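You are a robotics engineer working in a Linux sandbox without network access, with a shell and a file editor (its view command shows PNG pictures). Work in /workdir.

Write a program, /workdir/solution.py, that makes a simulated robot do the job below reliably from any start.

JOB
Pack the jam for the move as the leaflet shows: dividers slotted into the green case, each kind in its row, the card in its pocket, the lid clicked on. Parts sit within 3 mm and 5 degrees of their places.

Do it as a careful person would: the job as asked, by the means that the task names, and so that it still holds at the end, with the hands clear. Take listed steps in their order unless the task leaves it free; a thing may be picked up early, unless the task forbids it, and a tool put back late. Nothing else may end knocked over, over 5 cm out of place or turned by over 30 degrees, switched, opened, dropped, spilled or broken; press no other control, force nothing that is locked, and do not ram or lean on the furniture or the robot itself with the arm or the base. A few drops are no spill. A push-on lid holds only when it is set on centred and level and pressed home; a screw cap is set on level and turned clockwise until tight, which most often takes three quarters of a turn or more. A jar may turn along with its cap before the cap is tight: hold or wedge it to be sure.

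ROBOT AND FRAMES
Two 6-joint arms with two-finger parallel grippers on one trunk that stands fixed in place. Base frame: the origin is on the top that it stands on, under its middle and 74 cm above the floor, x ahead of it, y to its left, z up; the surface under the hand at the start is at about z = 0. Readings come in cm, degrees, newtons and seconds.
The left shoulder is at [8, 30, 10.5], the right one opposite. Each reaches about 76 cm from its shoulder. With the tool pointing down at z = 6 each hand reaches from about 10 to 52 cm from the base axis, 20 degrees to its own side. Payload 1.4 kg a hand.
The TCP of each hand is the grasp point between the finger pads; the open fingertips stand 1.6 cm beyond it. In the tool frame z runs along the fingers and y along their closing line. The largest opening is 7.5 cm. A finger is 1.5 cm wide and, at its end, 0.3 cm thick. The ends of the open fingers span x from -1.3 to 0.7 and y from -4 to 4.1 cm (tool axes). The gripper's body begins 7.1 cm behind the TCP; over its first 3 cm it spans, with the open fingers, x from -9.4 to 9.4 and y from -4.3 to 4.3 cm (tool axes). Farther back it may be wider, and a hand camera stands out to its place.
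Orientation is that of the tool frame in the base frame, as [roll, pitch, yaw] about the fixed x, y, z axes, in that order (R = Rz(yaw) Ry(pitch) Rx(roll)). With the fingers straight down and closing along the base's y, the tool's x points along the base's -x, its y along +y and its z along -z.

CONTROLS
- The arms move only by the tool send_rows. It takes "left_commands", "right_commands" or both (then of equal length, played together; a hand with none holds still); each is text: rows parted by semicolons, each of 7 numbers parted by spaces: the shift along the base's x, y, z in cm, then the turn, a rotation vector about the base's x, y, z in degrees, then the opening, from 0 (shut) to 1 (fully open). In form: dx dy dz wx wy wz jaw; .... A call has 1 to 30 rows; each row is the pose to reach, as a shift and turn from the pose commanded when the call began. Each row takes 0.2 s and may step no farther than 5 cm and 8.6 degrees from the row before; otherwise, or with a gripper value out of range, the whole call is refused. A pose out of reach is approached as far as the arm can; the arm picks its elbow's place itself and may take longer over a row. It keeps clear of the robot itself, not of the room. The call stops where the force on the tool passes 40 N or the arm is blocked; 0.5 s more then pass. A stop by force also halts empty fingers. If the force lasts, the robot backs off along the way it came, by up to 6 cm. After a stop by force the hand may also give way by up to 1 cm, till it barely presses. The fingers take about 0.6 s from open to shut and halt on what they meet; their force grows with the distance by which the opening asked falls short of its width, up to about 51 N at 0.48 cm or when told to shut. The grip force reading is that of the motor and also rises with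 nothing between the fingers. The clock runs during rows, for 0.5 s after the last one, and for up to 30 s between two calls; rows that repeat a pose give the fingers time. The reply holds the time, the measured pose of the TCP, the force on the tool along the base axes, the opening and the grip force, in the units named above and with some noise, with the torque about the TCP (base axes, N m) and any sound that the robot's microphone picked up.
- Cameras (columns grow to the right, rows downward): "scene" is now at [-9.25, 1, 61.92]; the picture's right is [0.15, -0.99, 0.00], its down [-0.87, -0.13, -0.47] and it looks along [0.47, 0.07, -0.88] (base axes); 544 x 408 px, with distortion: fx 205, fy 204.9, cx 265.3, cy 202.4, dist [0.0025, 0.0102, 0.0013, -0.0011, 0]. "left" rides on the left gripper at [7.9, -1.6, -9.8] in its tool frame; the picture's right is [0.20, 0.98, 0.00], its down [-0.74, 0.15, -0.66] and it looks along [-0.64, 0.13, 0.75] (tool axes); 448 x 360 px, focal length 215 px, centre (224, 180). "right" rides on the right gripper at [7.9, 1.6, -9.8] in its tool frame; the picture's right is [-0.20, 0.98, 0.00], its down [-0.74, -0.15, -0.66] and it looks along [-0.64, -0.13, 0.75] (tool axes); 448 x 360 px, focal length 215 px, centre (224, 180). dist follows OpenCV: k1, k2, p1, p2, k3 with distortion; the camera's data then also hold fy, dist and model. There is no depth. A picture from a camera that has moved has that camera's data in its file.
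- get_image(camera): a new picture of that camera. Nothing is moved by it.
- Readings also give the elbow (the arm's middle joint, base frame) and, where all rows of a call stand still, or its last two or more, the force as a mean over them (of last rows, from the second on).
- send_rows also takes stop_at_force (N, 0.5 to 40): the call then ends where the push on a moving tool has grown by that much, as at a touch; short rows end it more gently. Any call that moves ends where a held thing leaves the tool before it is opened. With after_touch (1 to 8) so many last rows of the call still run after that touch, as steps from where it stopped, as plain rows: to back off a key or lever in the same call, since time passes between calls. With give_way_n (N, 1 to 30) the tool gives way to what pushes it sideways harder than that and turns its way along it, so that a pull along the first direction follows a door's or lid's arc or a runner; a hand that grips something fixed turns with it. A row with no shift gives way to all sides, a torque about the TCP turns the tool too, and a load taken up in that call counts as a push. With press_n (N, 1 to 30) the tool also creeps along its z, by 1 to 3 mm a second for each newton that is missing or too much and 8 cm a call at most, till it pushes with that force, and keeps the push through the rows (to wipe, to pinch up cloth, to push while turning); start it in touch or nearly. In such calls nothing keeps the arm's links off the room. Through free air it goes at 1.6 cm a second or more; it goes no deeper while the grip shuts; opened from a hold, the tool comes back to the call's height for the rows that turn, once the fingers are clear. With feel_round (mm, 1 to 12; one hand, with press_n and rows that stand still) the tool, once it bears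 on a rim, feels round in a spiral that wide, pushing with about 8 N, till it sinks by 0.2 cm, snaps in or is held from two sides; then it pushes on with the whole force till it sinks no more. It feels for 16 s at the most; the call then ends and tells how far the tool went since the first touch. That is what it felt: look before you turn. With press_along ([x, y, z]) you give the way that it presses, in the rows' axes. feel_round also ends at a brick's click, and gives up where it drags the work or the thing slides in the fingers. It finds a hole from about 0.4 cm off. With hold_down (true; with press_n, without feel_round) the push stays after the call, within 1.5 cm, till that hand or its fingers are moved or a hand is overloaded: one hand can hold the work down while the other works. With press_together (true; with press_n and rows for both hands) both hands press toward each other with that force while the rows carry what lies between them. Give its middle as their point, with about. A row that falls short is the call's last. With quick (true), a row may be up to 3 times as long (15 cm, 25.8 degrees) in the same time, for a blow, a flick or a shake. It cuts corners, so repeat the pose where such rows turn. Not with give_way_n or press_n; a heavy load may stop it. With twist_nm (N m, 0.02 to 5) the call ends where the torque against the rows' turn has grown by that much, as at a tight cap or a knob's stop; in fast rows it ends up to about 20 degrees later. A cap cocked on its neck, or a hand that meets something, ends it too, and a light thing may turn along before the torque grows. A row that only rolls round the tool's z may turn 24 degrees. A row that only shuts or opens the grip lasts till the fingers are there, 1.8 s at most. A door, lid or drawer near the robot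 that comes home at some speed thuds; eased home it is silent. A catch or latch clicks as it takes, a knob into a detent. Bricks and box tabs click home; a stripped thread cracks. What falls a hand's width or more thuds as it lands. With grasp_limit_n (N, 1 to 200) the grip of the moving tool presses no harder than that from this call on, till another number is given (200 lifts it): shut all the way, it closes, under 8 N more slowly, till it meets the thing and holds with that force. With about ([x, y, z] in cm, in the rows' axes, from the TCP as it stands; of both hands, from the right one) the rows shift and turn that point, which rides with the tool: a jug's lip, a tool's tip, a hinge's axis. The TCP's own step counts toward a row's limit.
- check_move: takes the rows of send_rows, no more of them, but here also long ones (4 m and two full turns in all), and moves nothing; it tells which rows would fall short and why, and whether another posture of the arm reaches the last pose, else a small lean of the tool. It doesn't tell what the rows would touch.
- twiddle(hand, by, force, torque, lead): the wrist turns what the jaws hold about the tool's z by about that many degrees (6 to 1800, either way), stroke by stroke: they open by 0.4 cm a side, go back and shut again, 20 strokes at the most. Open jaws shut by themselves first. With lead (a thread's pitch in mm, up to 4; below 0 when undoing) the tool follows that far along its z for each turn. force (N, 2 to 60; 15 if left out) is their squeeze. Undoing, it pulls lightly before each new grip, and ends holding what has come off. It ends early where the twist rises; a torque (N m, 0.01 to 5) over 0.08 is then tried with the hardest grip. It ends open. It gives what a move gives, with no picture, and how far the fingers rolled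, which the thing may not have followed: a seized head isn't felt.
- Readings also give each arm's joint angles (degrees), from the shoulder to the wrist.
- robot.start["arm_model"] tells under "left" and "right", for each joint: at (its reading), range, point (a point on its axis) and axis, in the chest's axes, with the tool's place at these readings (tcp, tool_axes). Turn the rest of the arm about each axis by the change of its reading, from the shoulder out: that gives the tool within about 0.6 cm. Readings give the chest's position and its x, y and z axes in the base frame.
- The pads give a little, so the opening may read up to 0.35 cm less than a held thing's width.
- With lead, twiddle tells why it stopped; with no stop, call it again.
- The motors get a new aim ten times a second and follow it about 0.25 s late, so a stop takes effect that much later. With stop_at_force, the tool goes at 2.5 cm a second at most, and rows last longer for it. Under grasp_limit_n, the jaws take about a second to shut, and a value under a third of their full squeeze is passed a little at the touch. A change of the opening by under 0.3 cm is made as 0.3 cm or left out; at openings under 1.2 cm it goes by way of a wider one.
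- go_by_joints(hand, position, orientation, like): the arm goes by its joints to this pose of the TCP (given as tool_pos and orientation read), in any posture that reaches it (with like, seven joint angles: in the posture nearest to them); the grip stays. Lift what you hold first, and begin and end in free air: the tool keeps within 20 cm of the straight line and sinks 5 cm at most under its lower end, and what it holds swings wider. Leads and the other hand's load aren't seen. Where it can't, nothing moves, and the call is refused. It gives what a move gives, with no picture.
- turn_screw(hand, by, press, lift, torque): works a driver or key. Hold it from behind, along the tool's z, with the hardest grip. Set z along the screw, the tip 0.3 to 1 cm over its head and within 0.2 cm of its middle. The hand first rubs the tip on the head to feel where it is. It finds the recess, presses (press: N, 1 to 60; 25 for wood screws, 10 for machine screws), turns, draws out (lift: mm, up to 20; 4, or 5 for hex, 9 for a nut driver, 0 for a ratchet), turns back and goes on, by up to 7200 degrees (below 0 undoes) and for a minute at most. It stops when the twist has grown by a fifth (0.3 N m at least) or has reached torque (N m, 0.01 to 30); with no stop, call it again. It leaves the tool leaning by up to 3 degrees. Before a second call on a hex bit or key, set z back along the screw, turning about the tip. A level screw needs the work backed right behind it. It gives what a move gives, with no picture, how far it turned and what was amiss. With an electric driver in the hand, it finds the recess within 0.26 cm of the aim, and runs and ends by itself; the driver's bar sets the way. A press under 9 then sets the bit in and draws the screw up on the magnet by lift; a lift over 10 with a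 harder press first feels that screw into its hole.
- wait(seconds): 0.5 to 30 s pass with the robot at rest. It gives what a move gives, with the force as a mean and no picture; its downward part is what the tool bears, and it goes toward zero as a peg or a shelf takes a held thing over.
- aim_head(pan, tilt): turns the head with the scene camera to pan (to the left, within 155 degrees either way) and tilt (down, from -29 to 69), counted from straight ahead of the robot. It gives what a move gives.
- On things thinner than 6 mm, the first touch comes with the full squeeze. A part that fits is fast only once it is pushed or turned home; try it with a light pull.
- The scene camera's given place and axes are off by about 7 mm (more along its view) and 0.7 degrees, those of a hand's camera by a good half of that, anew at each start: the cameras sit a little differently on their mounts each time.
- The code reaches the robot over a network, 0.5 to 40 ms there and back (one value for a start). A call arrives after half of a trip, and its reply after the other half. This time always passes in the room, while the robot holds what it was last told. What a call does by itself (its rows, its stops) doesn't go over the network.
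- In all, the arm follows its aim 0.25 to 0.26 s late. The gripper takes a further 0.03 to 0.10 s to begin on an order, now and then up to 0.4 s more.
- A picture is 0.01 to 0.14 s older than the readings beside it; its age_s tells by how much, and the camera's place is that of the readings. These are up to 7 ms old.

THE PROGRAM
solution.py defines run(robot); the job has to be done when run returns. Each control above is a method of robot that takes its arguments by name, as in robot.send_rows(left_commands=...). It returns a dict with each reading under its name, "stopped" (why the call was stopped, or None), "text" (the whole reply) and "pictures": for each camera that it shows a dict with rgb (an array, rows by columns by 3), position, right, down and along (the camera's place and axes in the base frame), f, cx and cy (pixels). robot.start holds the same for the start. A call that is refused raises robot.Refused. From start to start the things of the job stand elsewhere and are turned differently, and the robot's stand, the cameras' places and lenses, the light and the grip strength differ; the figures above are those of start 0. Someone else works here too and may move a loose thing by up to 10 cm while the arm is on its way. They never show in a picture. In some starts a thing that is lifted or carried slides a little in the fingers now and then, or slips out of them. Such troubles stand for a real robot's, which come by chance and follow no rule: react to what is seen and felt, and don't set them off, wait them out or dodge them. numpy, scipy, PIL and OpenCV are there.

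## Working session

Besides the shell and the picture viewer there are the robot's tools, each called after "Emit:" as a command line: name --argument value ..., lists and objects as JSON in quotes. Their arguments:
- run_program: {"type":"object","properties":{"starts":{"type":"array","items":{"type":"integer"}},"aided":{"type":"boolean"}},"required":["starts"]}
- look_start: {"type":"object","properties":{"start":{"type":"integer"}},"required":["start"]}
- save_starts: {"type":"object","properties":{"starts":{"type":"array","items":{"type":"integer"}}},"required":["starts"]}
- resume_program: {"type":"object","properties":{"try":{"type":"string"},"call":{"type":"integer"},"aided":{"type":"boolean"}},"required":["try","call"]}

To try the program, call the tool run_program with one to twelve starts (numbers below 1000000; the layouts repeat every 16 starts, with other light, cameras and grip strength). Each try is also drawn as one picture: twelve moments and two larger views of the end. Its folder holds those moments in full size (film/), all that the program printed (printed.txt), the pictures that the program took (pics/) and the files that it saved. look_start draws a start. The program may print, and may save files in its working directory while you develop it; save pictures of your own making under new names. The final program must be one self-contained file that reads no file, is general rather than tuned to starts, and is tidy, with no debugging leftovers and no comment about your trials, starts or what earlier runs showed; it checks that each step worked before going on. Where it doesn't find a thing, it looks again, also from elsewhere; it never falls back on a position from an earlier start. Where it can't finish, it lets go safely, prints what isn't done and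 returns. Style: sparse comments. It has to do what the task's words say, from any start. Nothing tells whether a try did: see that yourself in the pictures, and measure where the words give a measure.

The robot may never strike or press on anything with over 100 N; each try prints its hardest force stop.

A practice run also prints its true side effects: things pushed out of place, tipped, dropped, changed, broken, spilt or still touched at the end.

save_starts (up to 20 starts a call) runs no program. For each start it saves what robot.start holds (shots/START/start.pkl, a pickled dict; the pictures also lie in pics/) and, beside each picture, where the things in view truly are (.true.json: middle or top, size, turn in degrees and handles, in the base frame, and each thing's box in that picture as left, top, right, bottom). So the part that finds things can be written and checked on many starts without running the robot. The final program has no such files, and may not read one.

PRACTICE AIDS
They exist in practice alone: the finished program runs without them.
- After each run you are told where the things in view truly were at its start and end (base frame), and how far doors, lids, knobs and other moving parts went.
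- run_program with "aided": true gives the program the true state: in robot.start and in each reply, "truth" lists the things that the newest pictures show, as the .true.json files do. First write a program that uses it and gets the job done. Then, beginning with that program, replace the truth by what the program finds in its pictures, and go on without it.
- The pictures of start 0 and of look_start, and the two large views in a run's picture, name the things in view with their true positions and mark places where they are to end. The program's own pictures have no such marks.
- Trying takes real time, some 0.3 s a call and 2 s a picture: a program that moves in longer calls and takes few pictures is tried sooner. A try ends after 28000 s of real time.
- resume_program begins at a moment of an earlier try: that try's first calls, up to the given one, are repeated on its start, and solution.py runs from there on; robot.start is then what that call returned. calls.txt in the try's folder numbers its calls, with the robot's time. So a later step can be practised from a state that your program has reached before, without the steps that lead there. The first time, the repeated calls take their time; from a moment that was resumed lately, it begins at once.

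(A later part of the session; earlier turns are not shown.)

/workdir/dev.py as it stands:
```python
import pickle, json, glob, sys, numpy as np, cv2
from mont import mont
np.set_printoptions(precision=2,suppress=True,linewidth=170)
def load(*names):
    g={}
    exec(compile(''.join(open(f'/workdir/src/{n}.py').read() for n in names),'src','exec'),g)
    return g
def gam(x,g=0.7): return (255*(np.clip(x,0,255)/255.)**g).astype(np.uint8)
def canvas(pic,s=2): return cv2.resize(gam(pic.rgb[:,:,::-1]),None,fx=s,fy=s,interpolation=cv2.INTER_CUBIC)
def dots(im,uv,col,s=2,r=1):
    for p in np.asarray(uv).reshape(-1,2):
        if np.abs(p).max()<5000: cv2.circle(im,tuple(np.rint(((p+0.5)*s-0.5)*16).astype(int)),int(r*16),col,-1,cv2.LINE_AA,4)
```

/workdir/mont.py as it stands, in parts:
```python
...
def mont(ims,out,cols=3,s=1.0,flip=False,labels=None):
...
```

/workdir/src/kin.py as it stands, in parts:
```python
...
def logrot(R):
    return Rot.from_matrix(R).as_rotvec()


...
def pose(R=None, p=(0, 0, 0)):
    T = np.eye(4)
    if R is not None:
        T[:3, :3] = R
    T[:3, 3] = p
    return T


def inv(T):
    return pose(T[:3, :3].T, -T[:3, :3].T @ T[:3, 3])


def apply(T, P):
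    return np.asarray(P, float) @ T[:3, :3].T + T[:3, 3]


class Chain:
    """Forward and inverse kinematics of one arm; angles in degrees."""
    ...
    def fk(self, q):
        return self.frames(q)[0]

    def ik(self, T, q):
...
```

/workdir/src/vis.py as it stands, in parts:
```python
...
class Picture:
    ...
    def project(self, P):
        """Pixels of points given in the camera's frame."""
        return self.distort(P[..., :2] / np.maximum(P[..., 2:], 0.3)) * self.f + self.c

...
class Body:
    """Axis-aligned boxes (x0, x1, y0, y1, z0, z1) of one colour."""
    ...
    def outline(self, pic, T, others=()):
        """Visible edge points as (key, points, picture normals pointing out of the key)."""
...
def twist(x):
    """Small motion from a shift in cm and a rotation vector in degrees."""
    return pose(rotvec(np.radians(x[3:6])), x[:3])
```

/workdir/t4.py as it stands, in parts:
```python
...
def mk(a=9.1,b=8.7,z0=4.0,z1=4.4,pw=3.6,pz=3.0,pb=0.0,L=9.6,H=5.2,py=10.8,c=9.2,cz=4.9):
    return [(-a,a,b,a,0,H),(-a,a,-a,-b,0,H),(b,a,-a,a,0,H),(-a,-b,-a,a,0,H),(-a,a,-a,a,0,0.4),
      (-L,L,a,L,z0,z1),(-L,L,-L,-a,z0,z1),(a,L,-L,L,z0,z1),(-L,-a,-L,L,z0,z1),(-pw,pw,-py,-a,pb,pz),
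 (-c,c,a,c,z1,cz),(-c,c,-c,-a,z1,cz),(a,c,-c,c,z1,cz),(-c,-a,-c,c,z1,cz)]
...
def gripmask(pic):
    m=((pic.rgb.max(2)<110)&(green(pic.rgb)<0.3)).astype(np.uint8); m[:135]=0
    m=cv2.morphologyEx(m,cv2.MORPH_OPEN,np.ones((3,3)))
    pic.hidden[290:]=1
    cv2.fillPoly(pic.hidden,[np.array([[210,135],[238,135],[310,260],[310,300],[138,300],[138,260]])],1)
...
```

View /workdir/v/a.png

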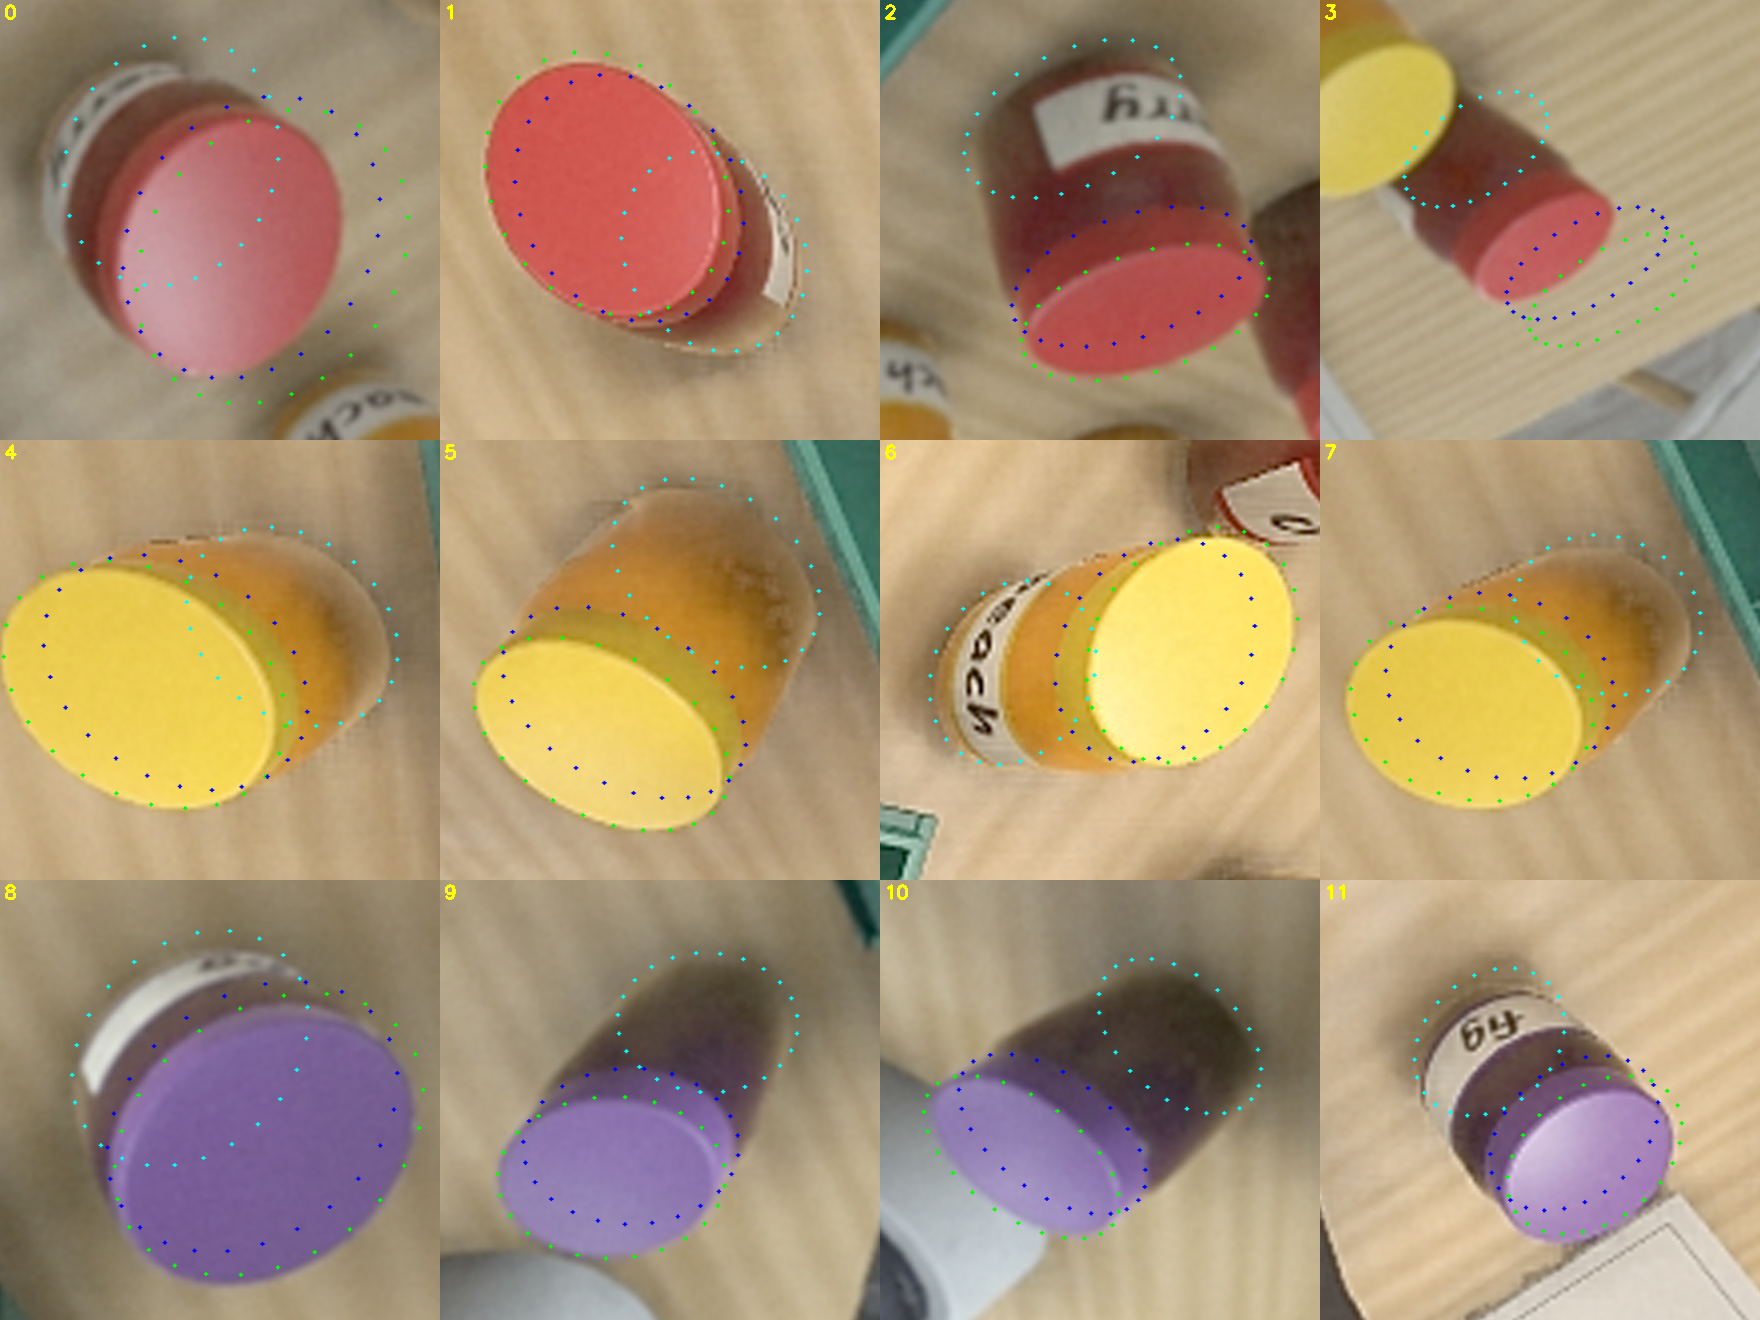

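```bash
cd /workdir; cat > t13.py <<'E'
from t4 import *
F=pickle.load(open('fits.pkl','rb')); L=[]
Xn,_,xs=pickle.load(open('fing.pkl','rb')); MIR=np.diag([1.,-1,1,1]); MC=np.diag([-1.,1,1,1])
from scipy.optimize import least_squares
par=dict(a=8.95,b=8.7,z0=4.05,z1=4.33,pw=3.6,pz=2.9,pb=0.0,L=9.6,H=5.2,py=10.72,c=9.19,cz=4.85)
body=Body(mk(**par),green,crease=lambda p:np.abs(p[:,:2]).max(1)<8.8)
ims=[]
for s in (5,0,7,9):
    D=pickle.load(open(f'runs/005_start{s}/log.pkl','rb')); LL=[l for l in D['log'] if l['tag']=='case']; h=LL[0]['hand']
    X=Xn@twist(xs[(s,h)]); X=MIR@X@MC if h=='left' else X
    V=[f for f in F if f['s']==s and f['tag']=='case']; ch=Chain(D['start']['arm_model'][h],np.array([0,0,10.5]))
    for f in V:
        f['qr']=ch.ik(pose(Rot.from_euler('xyz',f['r'][h+'_orientation'],degrees=True).as_matrix(),f['r'][h+'_tool_pos']),np.array(f['r'][h+'_joint angles'])[Chain.USED])
    def res(x,pr=0):
        out=[]
        for f in V:
            Tw=ch.fk(f['qr']+x); To=f['C']@inv(f['T'])@inv(X)
            out.append(np.r_[(To[:3,3]-Tw[:3,3])/0.15,np.degrees(logrot(To[:3,:3]@Tw[:3,:3].T))/0.4])
        return np.array(out)*([.15]*3+[.4]*3) if pr else np.ravel(out)
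    x=least_squares(res,np.zeros(6),loss='cauchy').x; r=res(x,1); print(s,x,r.std(0),np.median(np.abs(r),0))
    for k in np.argsort(-np.abs(r[:,3:5]).max(1))[:3 if s in(5,0) else 0]:
        pic=Picture(LL[k]['pic']); gripmask(pic); im=canvas(pic,2); f=V[k]; print('  ',r[k],f['sh'],f['n'])
        for T,col in((f['T'],(0,0,255)),(inv(ch.fk(f['qr']+x)@X)@f['C'],(255,0,0))):
            for key,p,nn in body.outline(pic,T): dots(im,pic.project(apply(T,p)),col,2,1.2)
            a=np.radians(np.arange(0,360,30))
            for t in D['start']['truth']:
                if 'jar' in t['name']: dots(im,pic.project(apply(T@inv(f['C']),np.c_[t['centre'][0]+2.25*np.cos(a),t['centre'][1]+2.25*np.sin(a),a*0+6.8])),col,2,1.2)
        ims.append(im[:600])
mont(ims,'v/a.png',2,1)
E
python3 t13.py
```

```text
5 [ 3.71 -5.2   3.86 -5.78  0.13  0.34] [0.31 0.37 0.37 0.62 0.69 0.17] [0.15 0.3  0.29 0.52 0.47 0.14]
   [-0.64  0.57  0.45 -1.65 -1.69 -0.4 ] 0.9509803921568627 194
   [-0.51  0.3  -0.02 -1.47  0.31 -0.13] 0.7972027972027972 114
   [-0.12  0.29 -0.49  0.03  1.4  -0.27] 0.8253968253968254 156
0 [ 0.7  -1.79  1.5  -1.34  1.1   2.47] [0.1  0.14 0.2  0.93 0.57 0.21] [0.09 0.1  0.09 0.45 0.27 0.14]
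   [ 0.13  0.22 -0.83 -2.94  0.53 -0.52] 0.875968992248062 113
   [ 0.07  0.11 -0.08 -1.87 -0.5   0.1 ] 0.8577777777777778 193
   [ 0.06  0.07 -0.24 -1.39 -1.43 -0.12] 0.8789808917197452 138
7 [ 0.07 -0.68  0.8  -0.63  0.06 -0.06] [0.12 0.09 0.06 0.38 0.3  0.23] [0.04 0.05 0.04 0.16 0.25 0.13]
9 [-0.21  0.6  -0.22  0.72  0.54  0.44] [0.11 0.13 0.11 0.43 0.33 0.18] [0.07 0.11 0.05 0.23 0.29 0.13]
```

View /workdir/v/a.png

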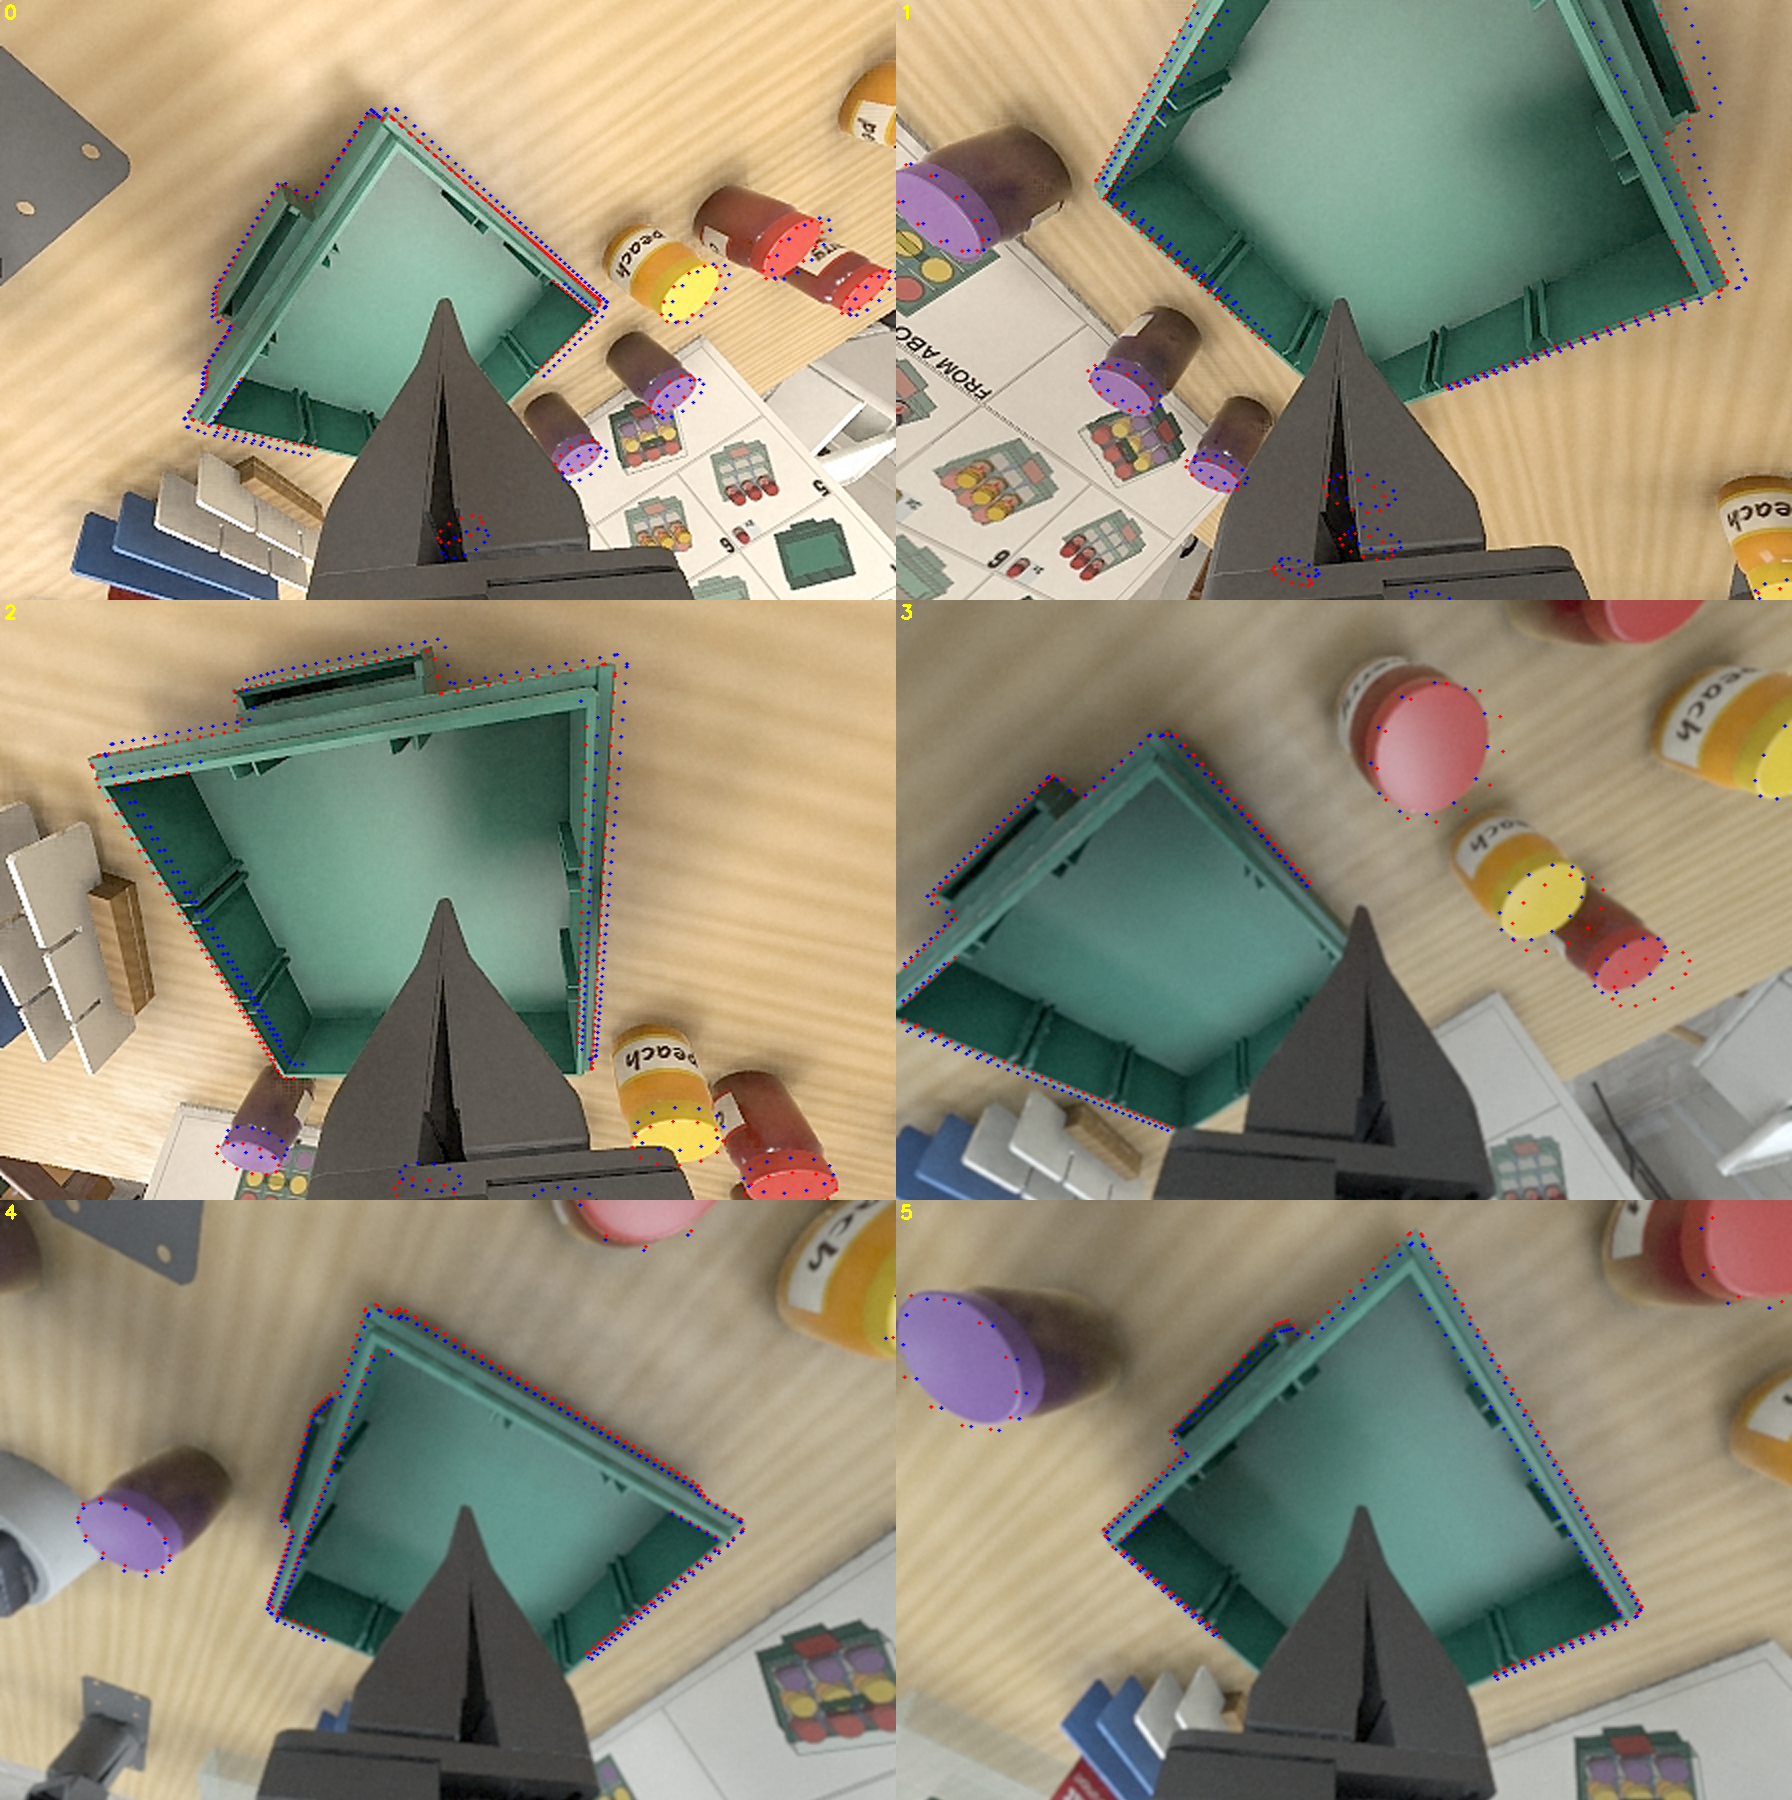

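```bash
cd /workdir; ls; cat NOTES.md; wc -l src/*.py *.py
```

```text
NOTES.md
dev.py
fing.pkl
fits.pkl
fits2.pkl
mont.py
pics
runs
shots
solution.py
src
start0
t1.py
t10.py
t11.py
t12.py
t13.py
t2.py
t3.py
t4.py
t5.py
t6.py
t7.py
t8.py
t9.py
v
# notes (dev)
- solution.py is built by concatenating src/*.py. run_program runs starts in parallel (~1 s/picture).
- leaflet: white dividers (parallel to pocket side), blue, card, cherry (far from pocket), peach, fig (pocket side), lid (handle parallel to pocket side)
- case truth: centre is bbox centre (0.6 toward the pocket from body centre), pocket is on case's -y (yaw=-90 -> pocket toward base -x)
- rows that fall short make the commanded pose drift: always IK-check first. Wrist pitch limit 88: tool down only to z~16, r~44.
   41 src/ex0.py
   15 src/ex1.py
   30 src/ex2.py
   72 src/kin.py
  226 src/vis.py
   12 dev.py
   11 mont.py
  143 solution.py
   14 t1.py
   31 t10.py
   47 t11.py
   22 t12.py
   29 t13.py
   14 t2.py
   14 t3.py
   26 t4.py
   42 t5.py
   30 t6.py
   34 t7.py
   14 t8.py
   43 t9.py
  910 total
```

```bash
cd /workdir; cat src/kin.py src/vis.py
```

```text
import numpy as np
import cv2
from scipy.spatial.transform import Rotation as Rot

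DOWN = np.diag([-1.0, 1.0, -1.0])


def rotvec(w):
    """Rotation matrix of a rotation vector in radians."""
    return cv2.Rodrigues(np.asarray(w, float))[0]


def logrot(R):
    return Rot.from_matrix(R).as_rotvec()


def rotz(deg):
    return rotvec([0, 0, np.radians(deg)])


def pose(R=None, p=(0, 0, 0)):
    T = np.eye(4)
    if R is not None:
        T[:3, :3] = R
    T[:3, 3] = p
    return T


def inv(T):
    return pose(T[:3, :3].T, -T[:3, :3].T @ T[:3, 3])


def apply(T, P):
    return np.asarray(P, float) @ T[:3, :3].T + T[:3, 3]


class Chain:
    """Forward and inverse kinematics of one arm; angles in degrees."""
    USED = [0, 1, 3, 4, 5, 6]

    def __init__(self, model, chest):
        self.q0 = np.array(model['at'])[self.USED]
        self.lo, self.hi = np.array(model['range'])[self.USED].T
        self.point = np.array(model['point'])[self.USED] + chest
        axis = np.array(model['axis'])[self.USED]
        self.axis = axis / np.linalg.norm(axis, axis=1)[:, None]
        R = Rot.from_matrix(np.array(model['tool_axes']).T).as_matrix()
        self.T0 = pose(R, np.array(model['tcp']) + chest)

    def frames(self, q):
        R, t = np.eye(3), np.zeros(3)
        points, axes = np.empty((6, 3)), np.empty((6, 3))
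        for i, a in enumerate(np.radians(q - self.q0)):
            points[i], axes[i] = R @ self.point[i] + t, R @ self.axis[i]
            R = R @ rotvec(self.axis[i] * a)
            t = points[i] - R @ self.point[i]
        return pose(R, t) @ self.T0, points, axes

    def fk(self, q):
        return self.frames(q)[0]

    def ik(self, T, q):
        q = np.array(q, float)
        for _ in range(60):
            F, points, axes = self.frames(q)
            e = np.r_[T[:3, 3] - F[:3, 3], 20 * logrot(T[:3, :3] @ F[:3, :3].T)]
            if np.abs(e).max() < 2e-3:
                return q
            J = np.vstack([np.cross(axes, F[:3, 3] - points).T, 20 * axes.T])
            dq = np.degrees(np.linalg.solve(J.T @ J + 0.3 * np.eye(6), J.T @ e))
            q += dq * min(1, 25 / np.abs(dq).max())
        return None


# ---------------------------------------------------------------- pictures

def ramp(x, lo, hi):
    return np.clip((x - lo) / (hi - lo), 0, 1)


def shares(c):
    s = c.sum(-1) + 12
    return c[..., 0] / s, c[..., 1] / s, c[..., 2] / s, s / 3


def green(c):
    r, g, b, _ = shares(c)
    return ramp(g - r, 0.0, 0.06) * ramp(g - b, -0.02, 0.015)


def blue(c):
    r, g, b, _ = shares(c)
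    return ramp(b - r, 0.02, 0.12) * ramp(g - r, -0.01, 0.03) * ramp(b - g, 0.0, 0.04)


def red(c):
    r, g, b, _ = shares(c)
    return ramp(r - g, 0.12, 0.24) * ramp((g - b) / (np.abs(r - b) + 0.02), 0.4, 0.22)


def yellow(c):
    r, g, b, _ = shares(c)
    return ramp(g - b, 0.15, 0.25) * ramp(r - g, -0.06, -0.01)


def purple(c):
    r, g, b, _ = shares(c)
    return ramp(b - g, 0.01, 0.08) * ramp(r - g, -0.01, 0.025)


def white(c):
    r, g, b, v = shares(c)
    return ramp(np.maximum(np.abs(r - b), 1.5 * np.abs(r - g)), 0.15, 0.06) * ramp(v, 45, 85)


def bright(c):
    return np.log(c.mean(-1) + 8)


def dark(c):
    return ramp(c.max(-1), 150, 60)


class Picture:
    def __init__(self, shot):
        self.rgb = shot['rgb'].astype(np.float32)
        self.f = np.array([shot['f'], shot.get('fy', shot['f'])])
        self.c = np.array([shot['cx'], shot['cy']]) - 0.5
        self.dist = np.array(shot.get('dist', np.zeros(5)), float)
        R = Rot.from_matrix(np.c_[shot['right'], shot['down'], shot['along']]).as_matrix()
        self.T = pose(R, shot['position'])
        self.size = np.array(self.rgb.shape[1::-1])
        self.hidden = np.zeros(self.rgb.shape[:2], np.uint8)

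    def distort(self, xy):
        if not self.dist.any():
            return xy
        k1, k2, p1, p2, k3 = self.dist[:5]
        x, y = xy[..., 0], xy[..., 1]
        r2 = np.minimum(x * x + y * y, 6)
        g = 1 + r2 * (k1 + r2 * (k2 + r2 * k3))
        return np.stack([x * g + 2 * p1 * x * y + p2 * (r2 + 2 * x * x),
                         y * g + 2 * p2 * x * y + p1 * (r2 + 2 * y * y)], -1)

    def project(self, P):
        """Pixels of points given in the camera's frame."""
        return self.distort(P[..., :2] / np.maximum(P[..., 2:], 0.3)) * self.f + self.c

    def rays(self, uv):
        want = (np.asarray(uv, float) - self.c) / self.f
        xy = want
        for _ in range(8 if self.dist.any() else 0):
            xy = xy + want - self.distort(xy)
        return np.concatenate([xy, np.ones(xy.shape[:-1] + (1,))], -1)

    def on_plane(self, uv, z):
        d = self.rays(uv) @ self.T[:3, :3].T
        return self.T[:3, 3] + d * ((z - self.T[2, 3]) / np.minimum(d[..., 2:], -1e-3))

    def sample(self, uv, image=None):
        image = self.rgb if image is None else image
        m = uv.reshape(len(uv), -1, 2).astype(np.float32)
        out = cv2.remap(image, m, None, cv2.INTER_LINEAR, borderMode=cv2.BORDER_REPLICATE)
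        return out.reshape(uv.shape[:-1] + image.shape[2:])

    def shows(self, uv, border=2):
        ok = ((uv >= border) & (uv <= self.size - 1 - border)).all(-1)
        ij = np.clip(np.rint(uv), 0, self.size - 1).astype(int)
        return ok & (self.hidden[ij[..., 1], ij[..., 0]] == 0)

    def edges(self, uv, normal, key, reach):
        """Distance along each normal to where `key` drops, and how clear that drop is."""
        if not len(uv):
            return np.zeros(0), np.zeros(0)
        s = np.arange(-np.ceil(reach) - 4, np.ceil(reach) + 4.1, 0.5)
        line = uv[:, None] + s[:, None] * normal[:, None]
        side = normal[:, None, ::-1] * [1, -1]
        profile = sum(self.sample(line + t * side) for t in (-1, 0, 1)) / 3
        m = key(profile)
        n, i = len(s) - 16, np.arange(len(uv))
        drop = sum(m[:, 8 - k:8 - k + n] - m[:, 8 + k:8 + k + n] for k in (1, 2, 3, 4)) / 4
        seen = self.shows(line, 0)
        drop = drop * (seen[:, 4:4 + n] & seen[:, 12:12 + n])
        k = np.argmax(drop * (1 - 0.5 * (s[8:-8] / np.ceil(reach)) ** 2), 1)
        strength, k = drop[i, k], k + 8
        # The place itself comes from the colour's slope, which blur does not shift.
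        window = profile[i[:, None], k[:, None] + np.arange(-8, 9)]
        change = window[:, 3:6].mean(1) - window[:, 11:14].mean(1)
        level = np.einsum('nsc,nc->ns', window, change)
        slope = np.maximum(level[:, :-2] - level[:, 2:], 0)
        at, x = np.zeros(len(uv)), np.arange(-7, 8) * 0.5
        for _ in range(4):
            w = slope ** 2 * np.exp(-0.5 * ((x - at[:, None]) / 1.2) ** 2) + 1e-9
            at = (w * x).sum(1) / w.sum(1)
        return s[k] + at, strength * (np.abs(at) < 2)


# ---------------------------------------------------------------- models made of boxes

class Body:
    """Axis-aligned boxes (x0, x1, y0, y1, z0, z1) of one colour."""

    def __init__(self, boxes, key=None, spacing=0.5, crease=None):
        b = np.array(boxes, float)
        self.lo, self.hi, self.key = b[:, 0::2], b[:, 1::2], key
        points, ways = [], []
        for lo, hi in zip(self.lo, self.hi):
            for a in range(3):
                u, v = (a + 1) % 3, (a + 2) % 3
                n = int((hi[a] - lo[a]) / spacing)
                for pu in (lo[u], hi[u]):
                    for pv in (lo[v], hi[v]):
                        p = np.empty((n, 3))
                        p[:, u], p[:, v] = pu, pv
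                        p[:, a] = lo[a] + (np.arange(n) + 0.5) / max(n, 1) * (hi[a] - lo[a])
                        points.append(p)
                        ways.append(np.tile(np.eye(3)[a], (n, 1)))
        self.points, self.ways = np.vstack(points), np.vstack(ways)
        self.crease = crease

    def cast(self, T, rays):
        """Depth and face axis that camera rays meet; T is the body's pose in the camera."""
        o, d = inv(T)[:3, 3], rays @ T[:3, :3]
        d = np.where(np.abs(d) < 1e-9, 1e-9, d)[:, None]
        a, b = (self.lo - o) / d, (self.hi - o) / d
        near = np.minimum(a, b)
        t = near.max(2)
        t = np.where((t < np.maximum(a, b).min(2)) & (t > 0), t, np.inf)
        i, k = np.arange(len(rays)), t.argmin(1)
        return t[i, k], near[i, k].argmax(1)

    def outline(self, pic, T, others=()):
        """Visible edge points as (key, points, picture normals pointing out of the key)."""
        P = apply(T, self.points)
        uv = pic.project(P)
        ok = (P[:, 2] > 2) & pic.shows(uv)
        P, uv, points = P[ok], uv[ok], self.points[ok]
        t = pic.project(P + 0.05 * self.ways[ok] @ T[:3, :3].T) - uv
        length = np.linalg.norm(t, axis=1)
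        n = t[:, ::-1] * [1, -1] / (length[:, None] + 1e-9)
        ok = length > 0.2 * 0.05 * pic.f[0] / P[:, 2]
        ok &= self.cast(T, P / P[:, 2:])[0] > P[:, 2] - 0.03 if len(P) else ok
        P, uv, points, n = P[ok], uv[ok], points[ok], n[ok]
        if not len(P):
            return []
        depth, face = zip(*[self.cast(T, pic.rays(uv + s * n)) for s in (-1.6, -0.1, 0.1, 1.6)])
        hit, free = np.isfinite(depth), np.ones(len(P), bool)
        for other, To in others:
            for s in (-2, 2):
                d = other.cast(To, pic.rays(uv + s * n))[0]
                free &= d > (P[:, 2] if other.key is not self.key else 1e9)
        out = hit[1] & ~hit[2] & ~hit[3]
        back = hit[2] & ~hit[1] & ~hit[0]
        groups = [(self.key, out, back)]
        if self.crease:
            top = (np.array(face) == 2) & (np.abs(np.array(depth) - P[:, 2]) < 0.8)
            wall = hit & (np.array(face) != 2) & self.crease(points)
            groups.append((bright, top[0] & top[1] & wall[2] & wall[3],
                           top[3] & top[2] & wall[1] & wall[0]))
        return [(key, points[(a | b) & free], np.where(a[:, None], n, -n)[(a | b) & free])
                for key, a, b in groups]


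def fit(pic, outlines, place, sigma, reaches=(8, 4, 2, 2), x=None):
    """Fits parameters x (zero on average, spread sigma) so that outlines meet the picture's edges.

    outlines(x) lists (key, points, normals, tag); place(x, points, tag) puts points in the camera.
    Returns x, the share of points that agree, their number and the covariance of x.
    """
    sigma = np.asarray(sigma, float)
    x = np.zeros(len(sigma)) if x is None else np.array(x, float)
    for reach in reaches:
        groups = [g for g in outlines(x) if len(g[1])]
        if not groups:
            return x, 0.0, 0, np.diag(sigma ** 2)
        normal = np.vstack([g[2] for g in groups])

        def across(x):
            uv = np.vstack([pic.project(place(x, g[1], g[3])) for g in groups])
            return (uv * normal).sum(1)

        found = [pic.edges(pic.project(place(x, p, tag)), n, key, reach) for key, p, n, tag in groups]
        want = across(x) + np.concatenate([f[0] for f in found])
        trust = ramp(np.concatenate([f[1] for f in found]), 0.08, 0.3)
        for scale in (1, 0.5, 0.25, 0.2):
            now = across(x)
            J = np.stack([(across(x + d) - now) / 1e-3 for d in np.diag(sigma * 1e-3)], 1)
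            r, c = want - now, max(scale * reach, 0.5)
            w = trust / (1 + (r / c) ** 2) ** 2 / max(0.8, 0.3 * reach) ** 2
            H = J.T @ (w[:, None] * J) + np.eye(len(x))
            x = x + sigma * np.linalg.solve(H, J.T @ (w * r) - x / sigma)
    good = (trust > 0.3) & (np.abs(want - across(x)) < 1.0)
    return x, good.mean(), int(good.sum()), np.linalg.inv(H) * np.outer(sigma, sigma)


def twist(x):
    """Small motion from a shift in cm and a rotation vector in degrees."""
    return pose(rotvec(np.radians(x[3:6])), x[:3])
```

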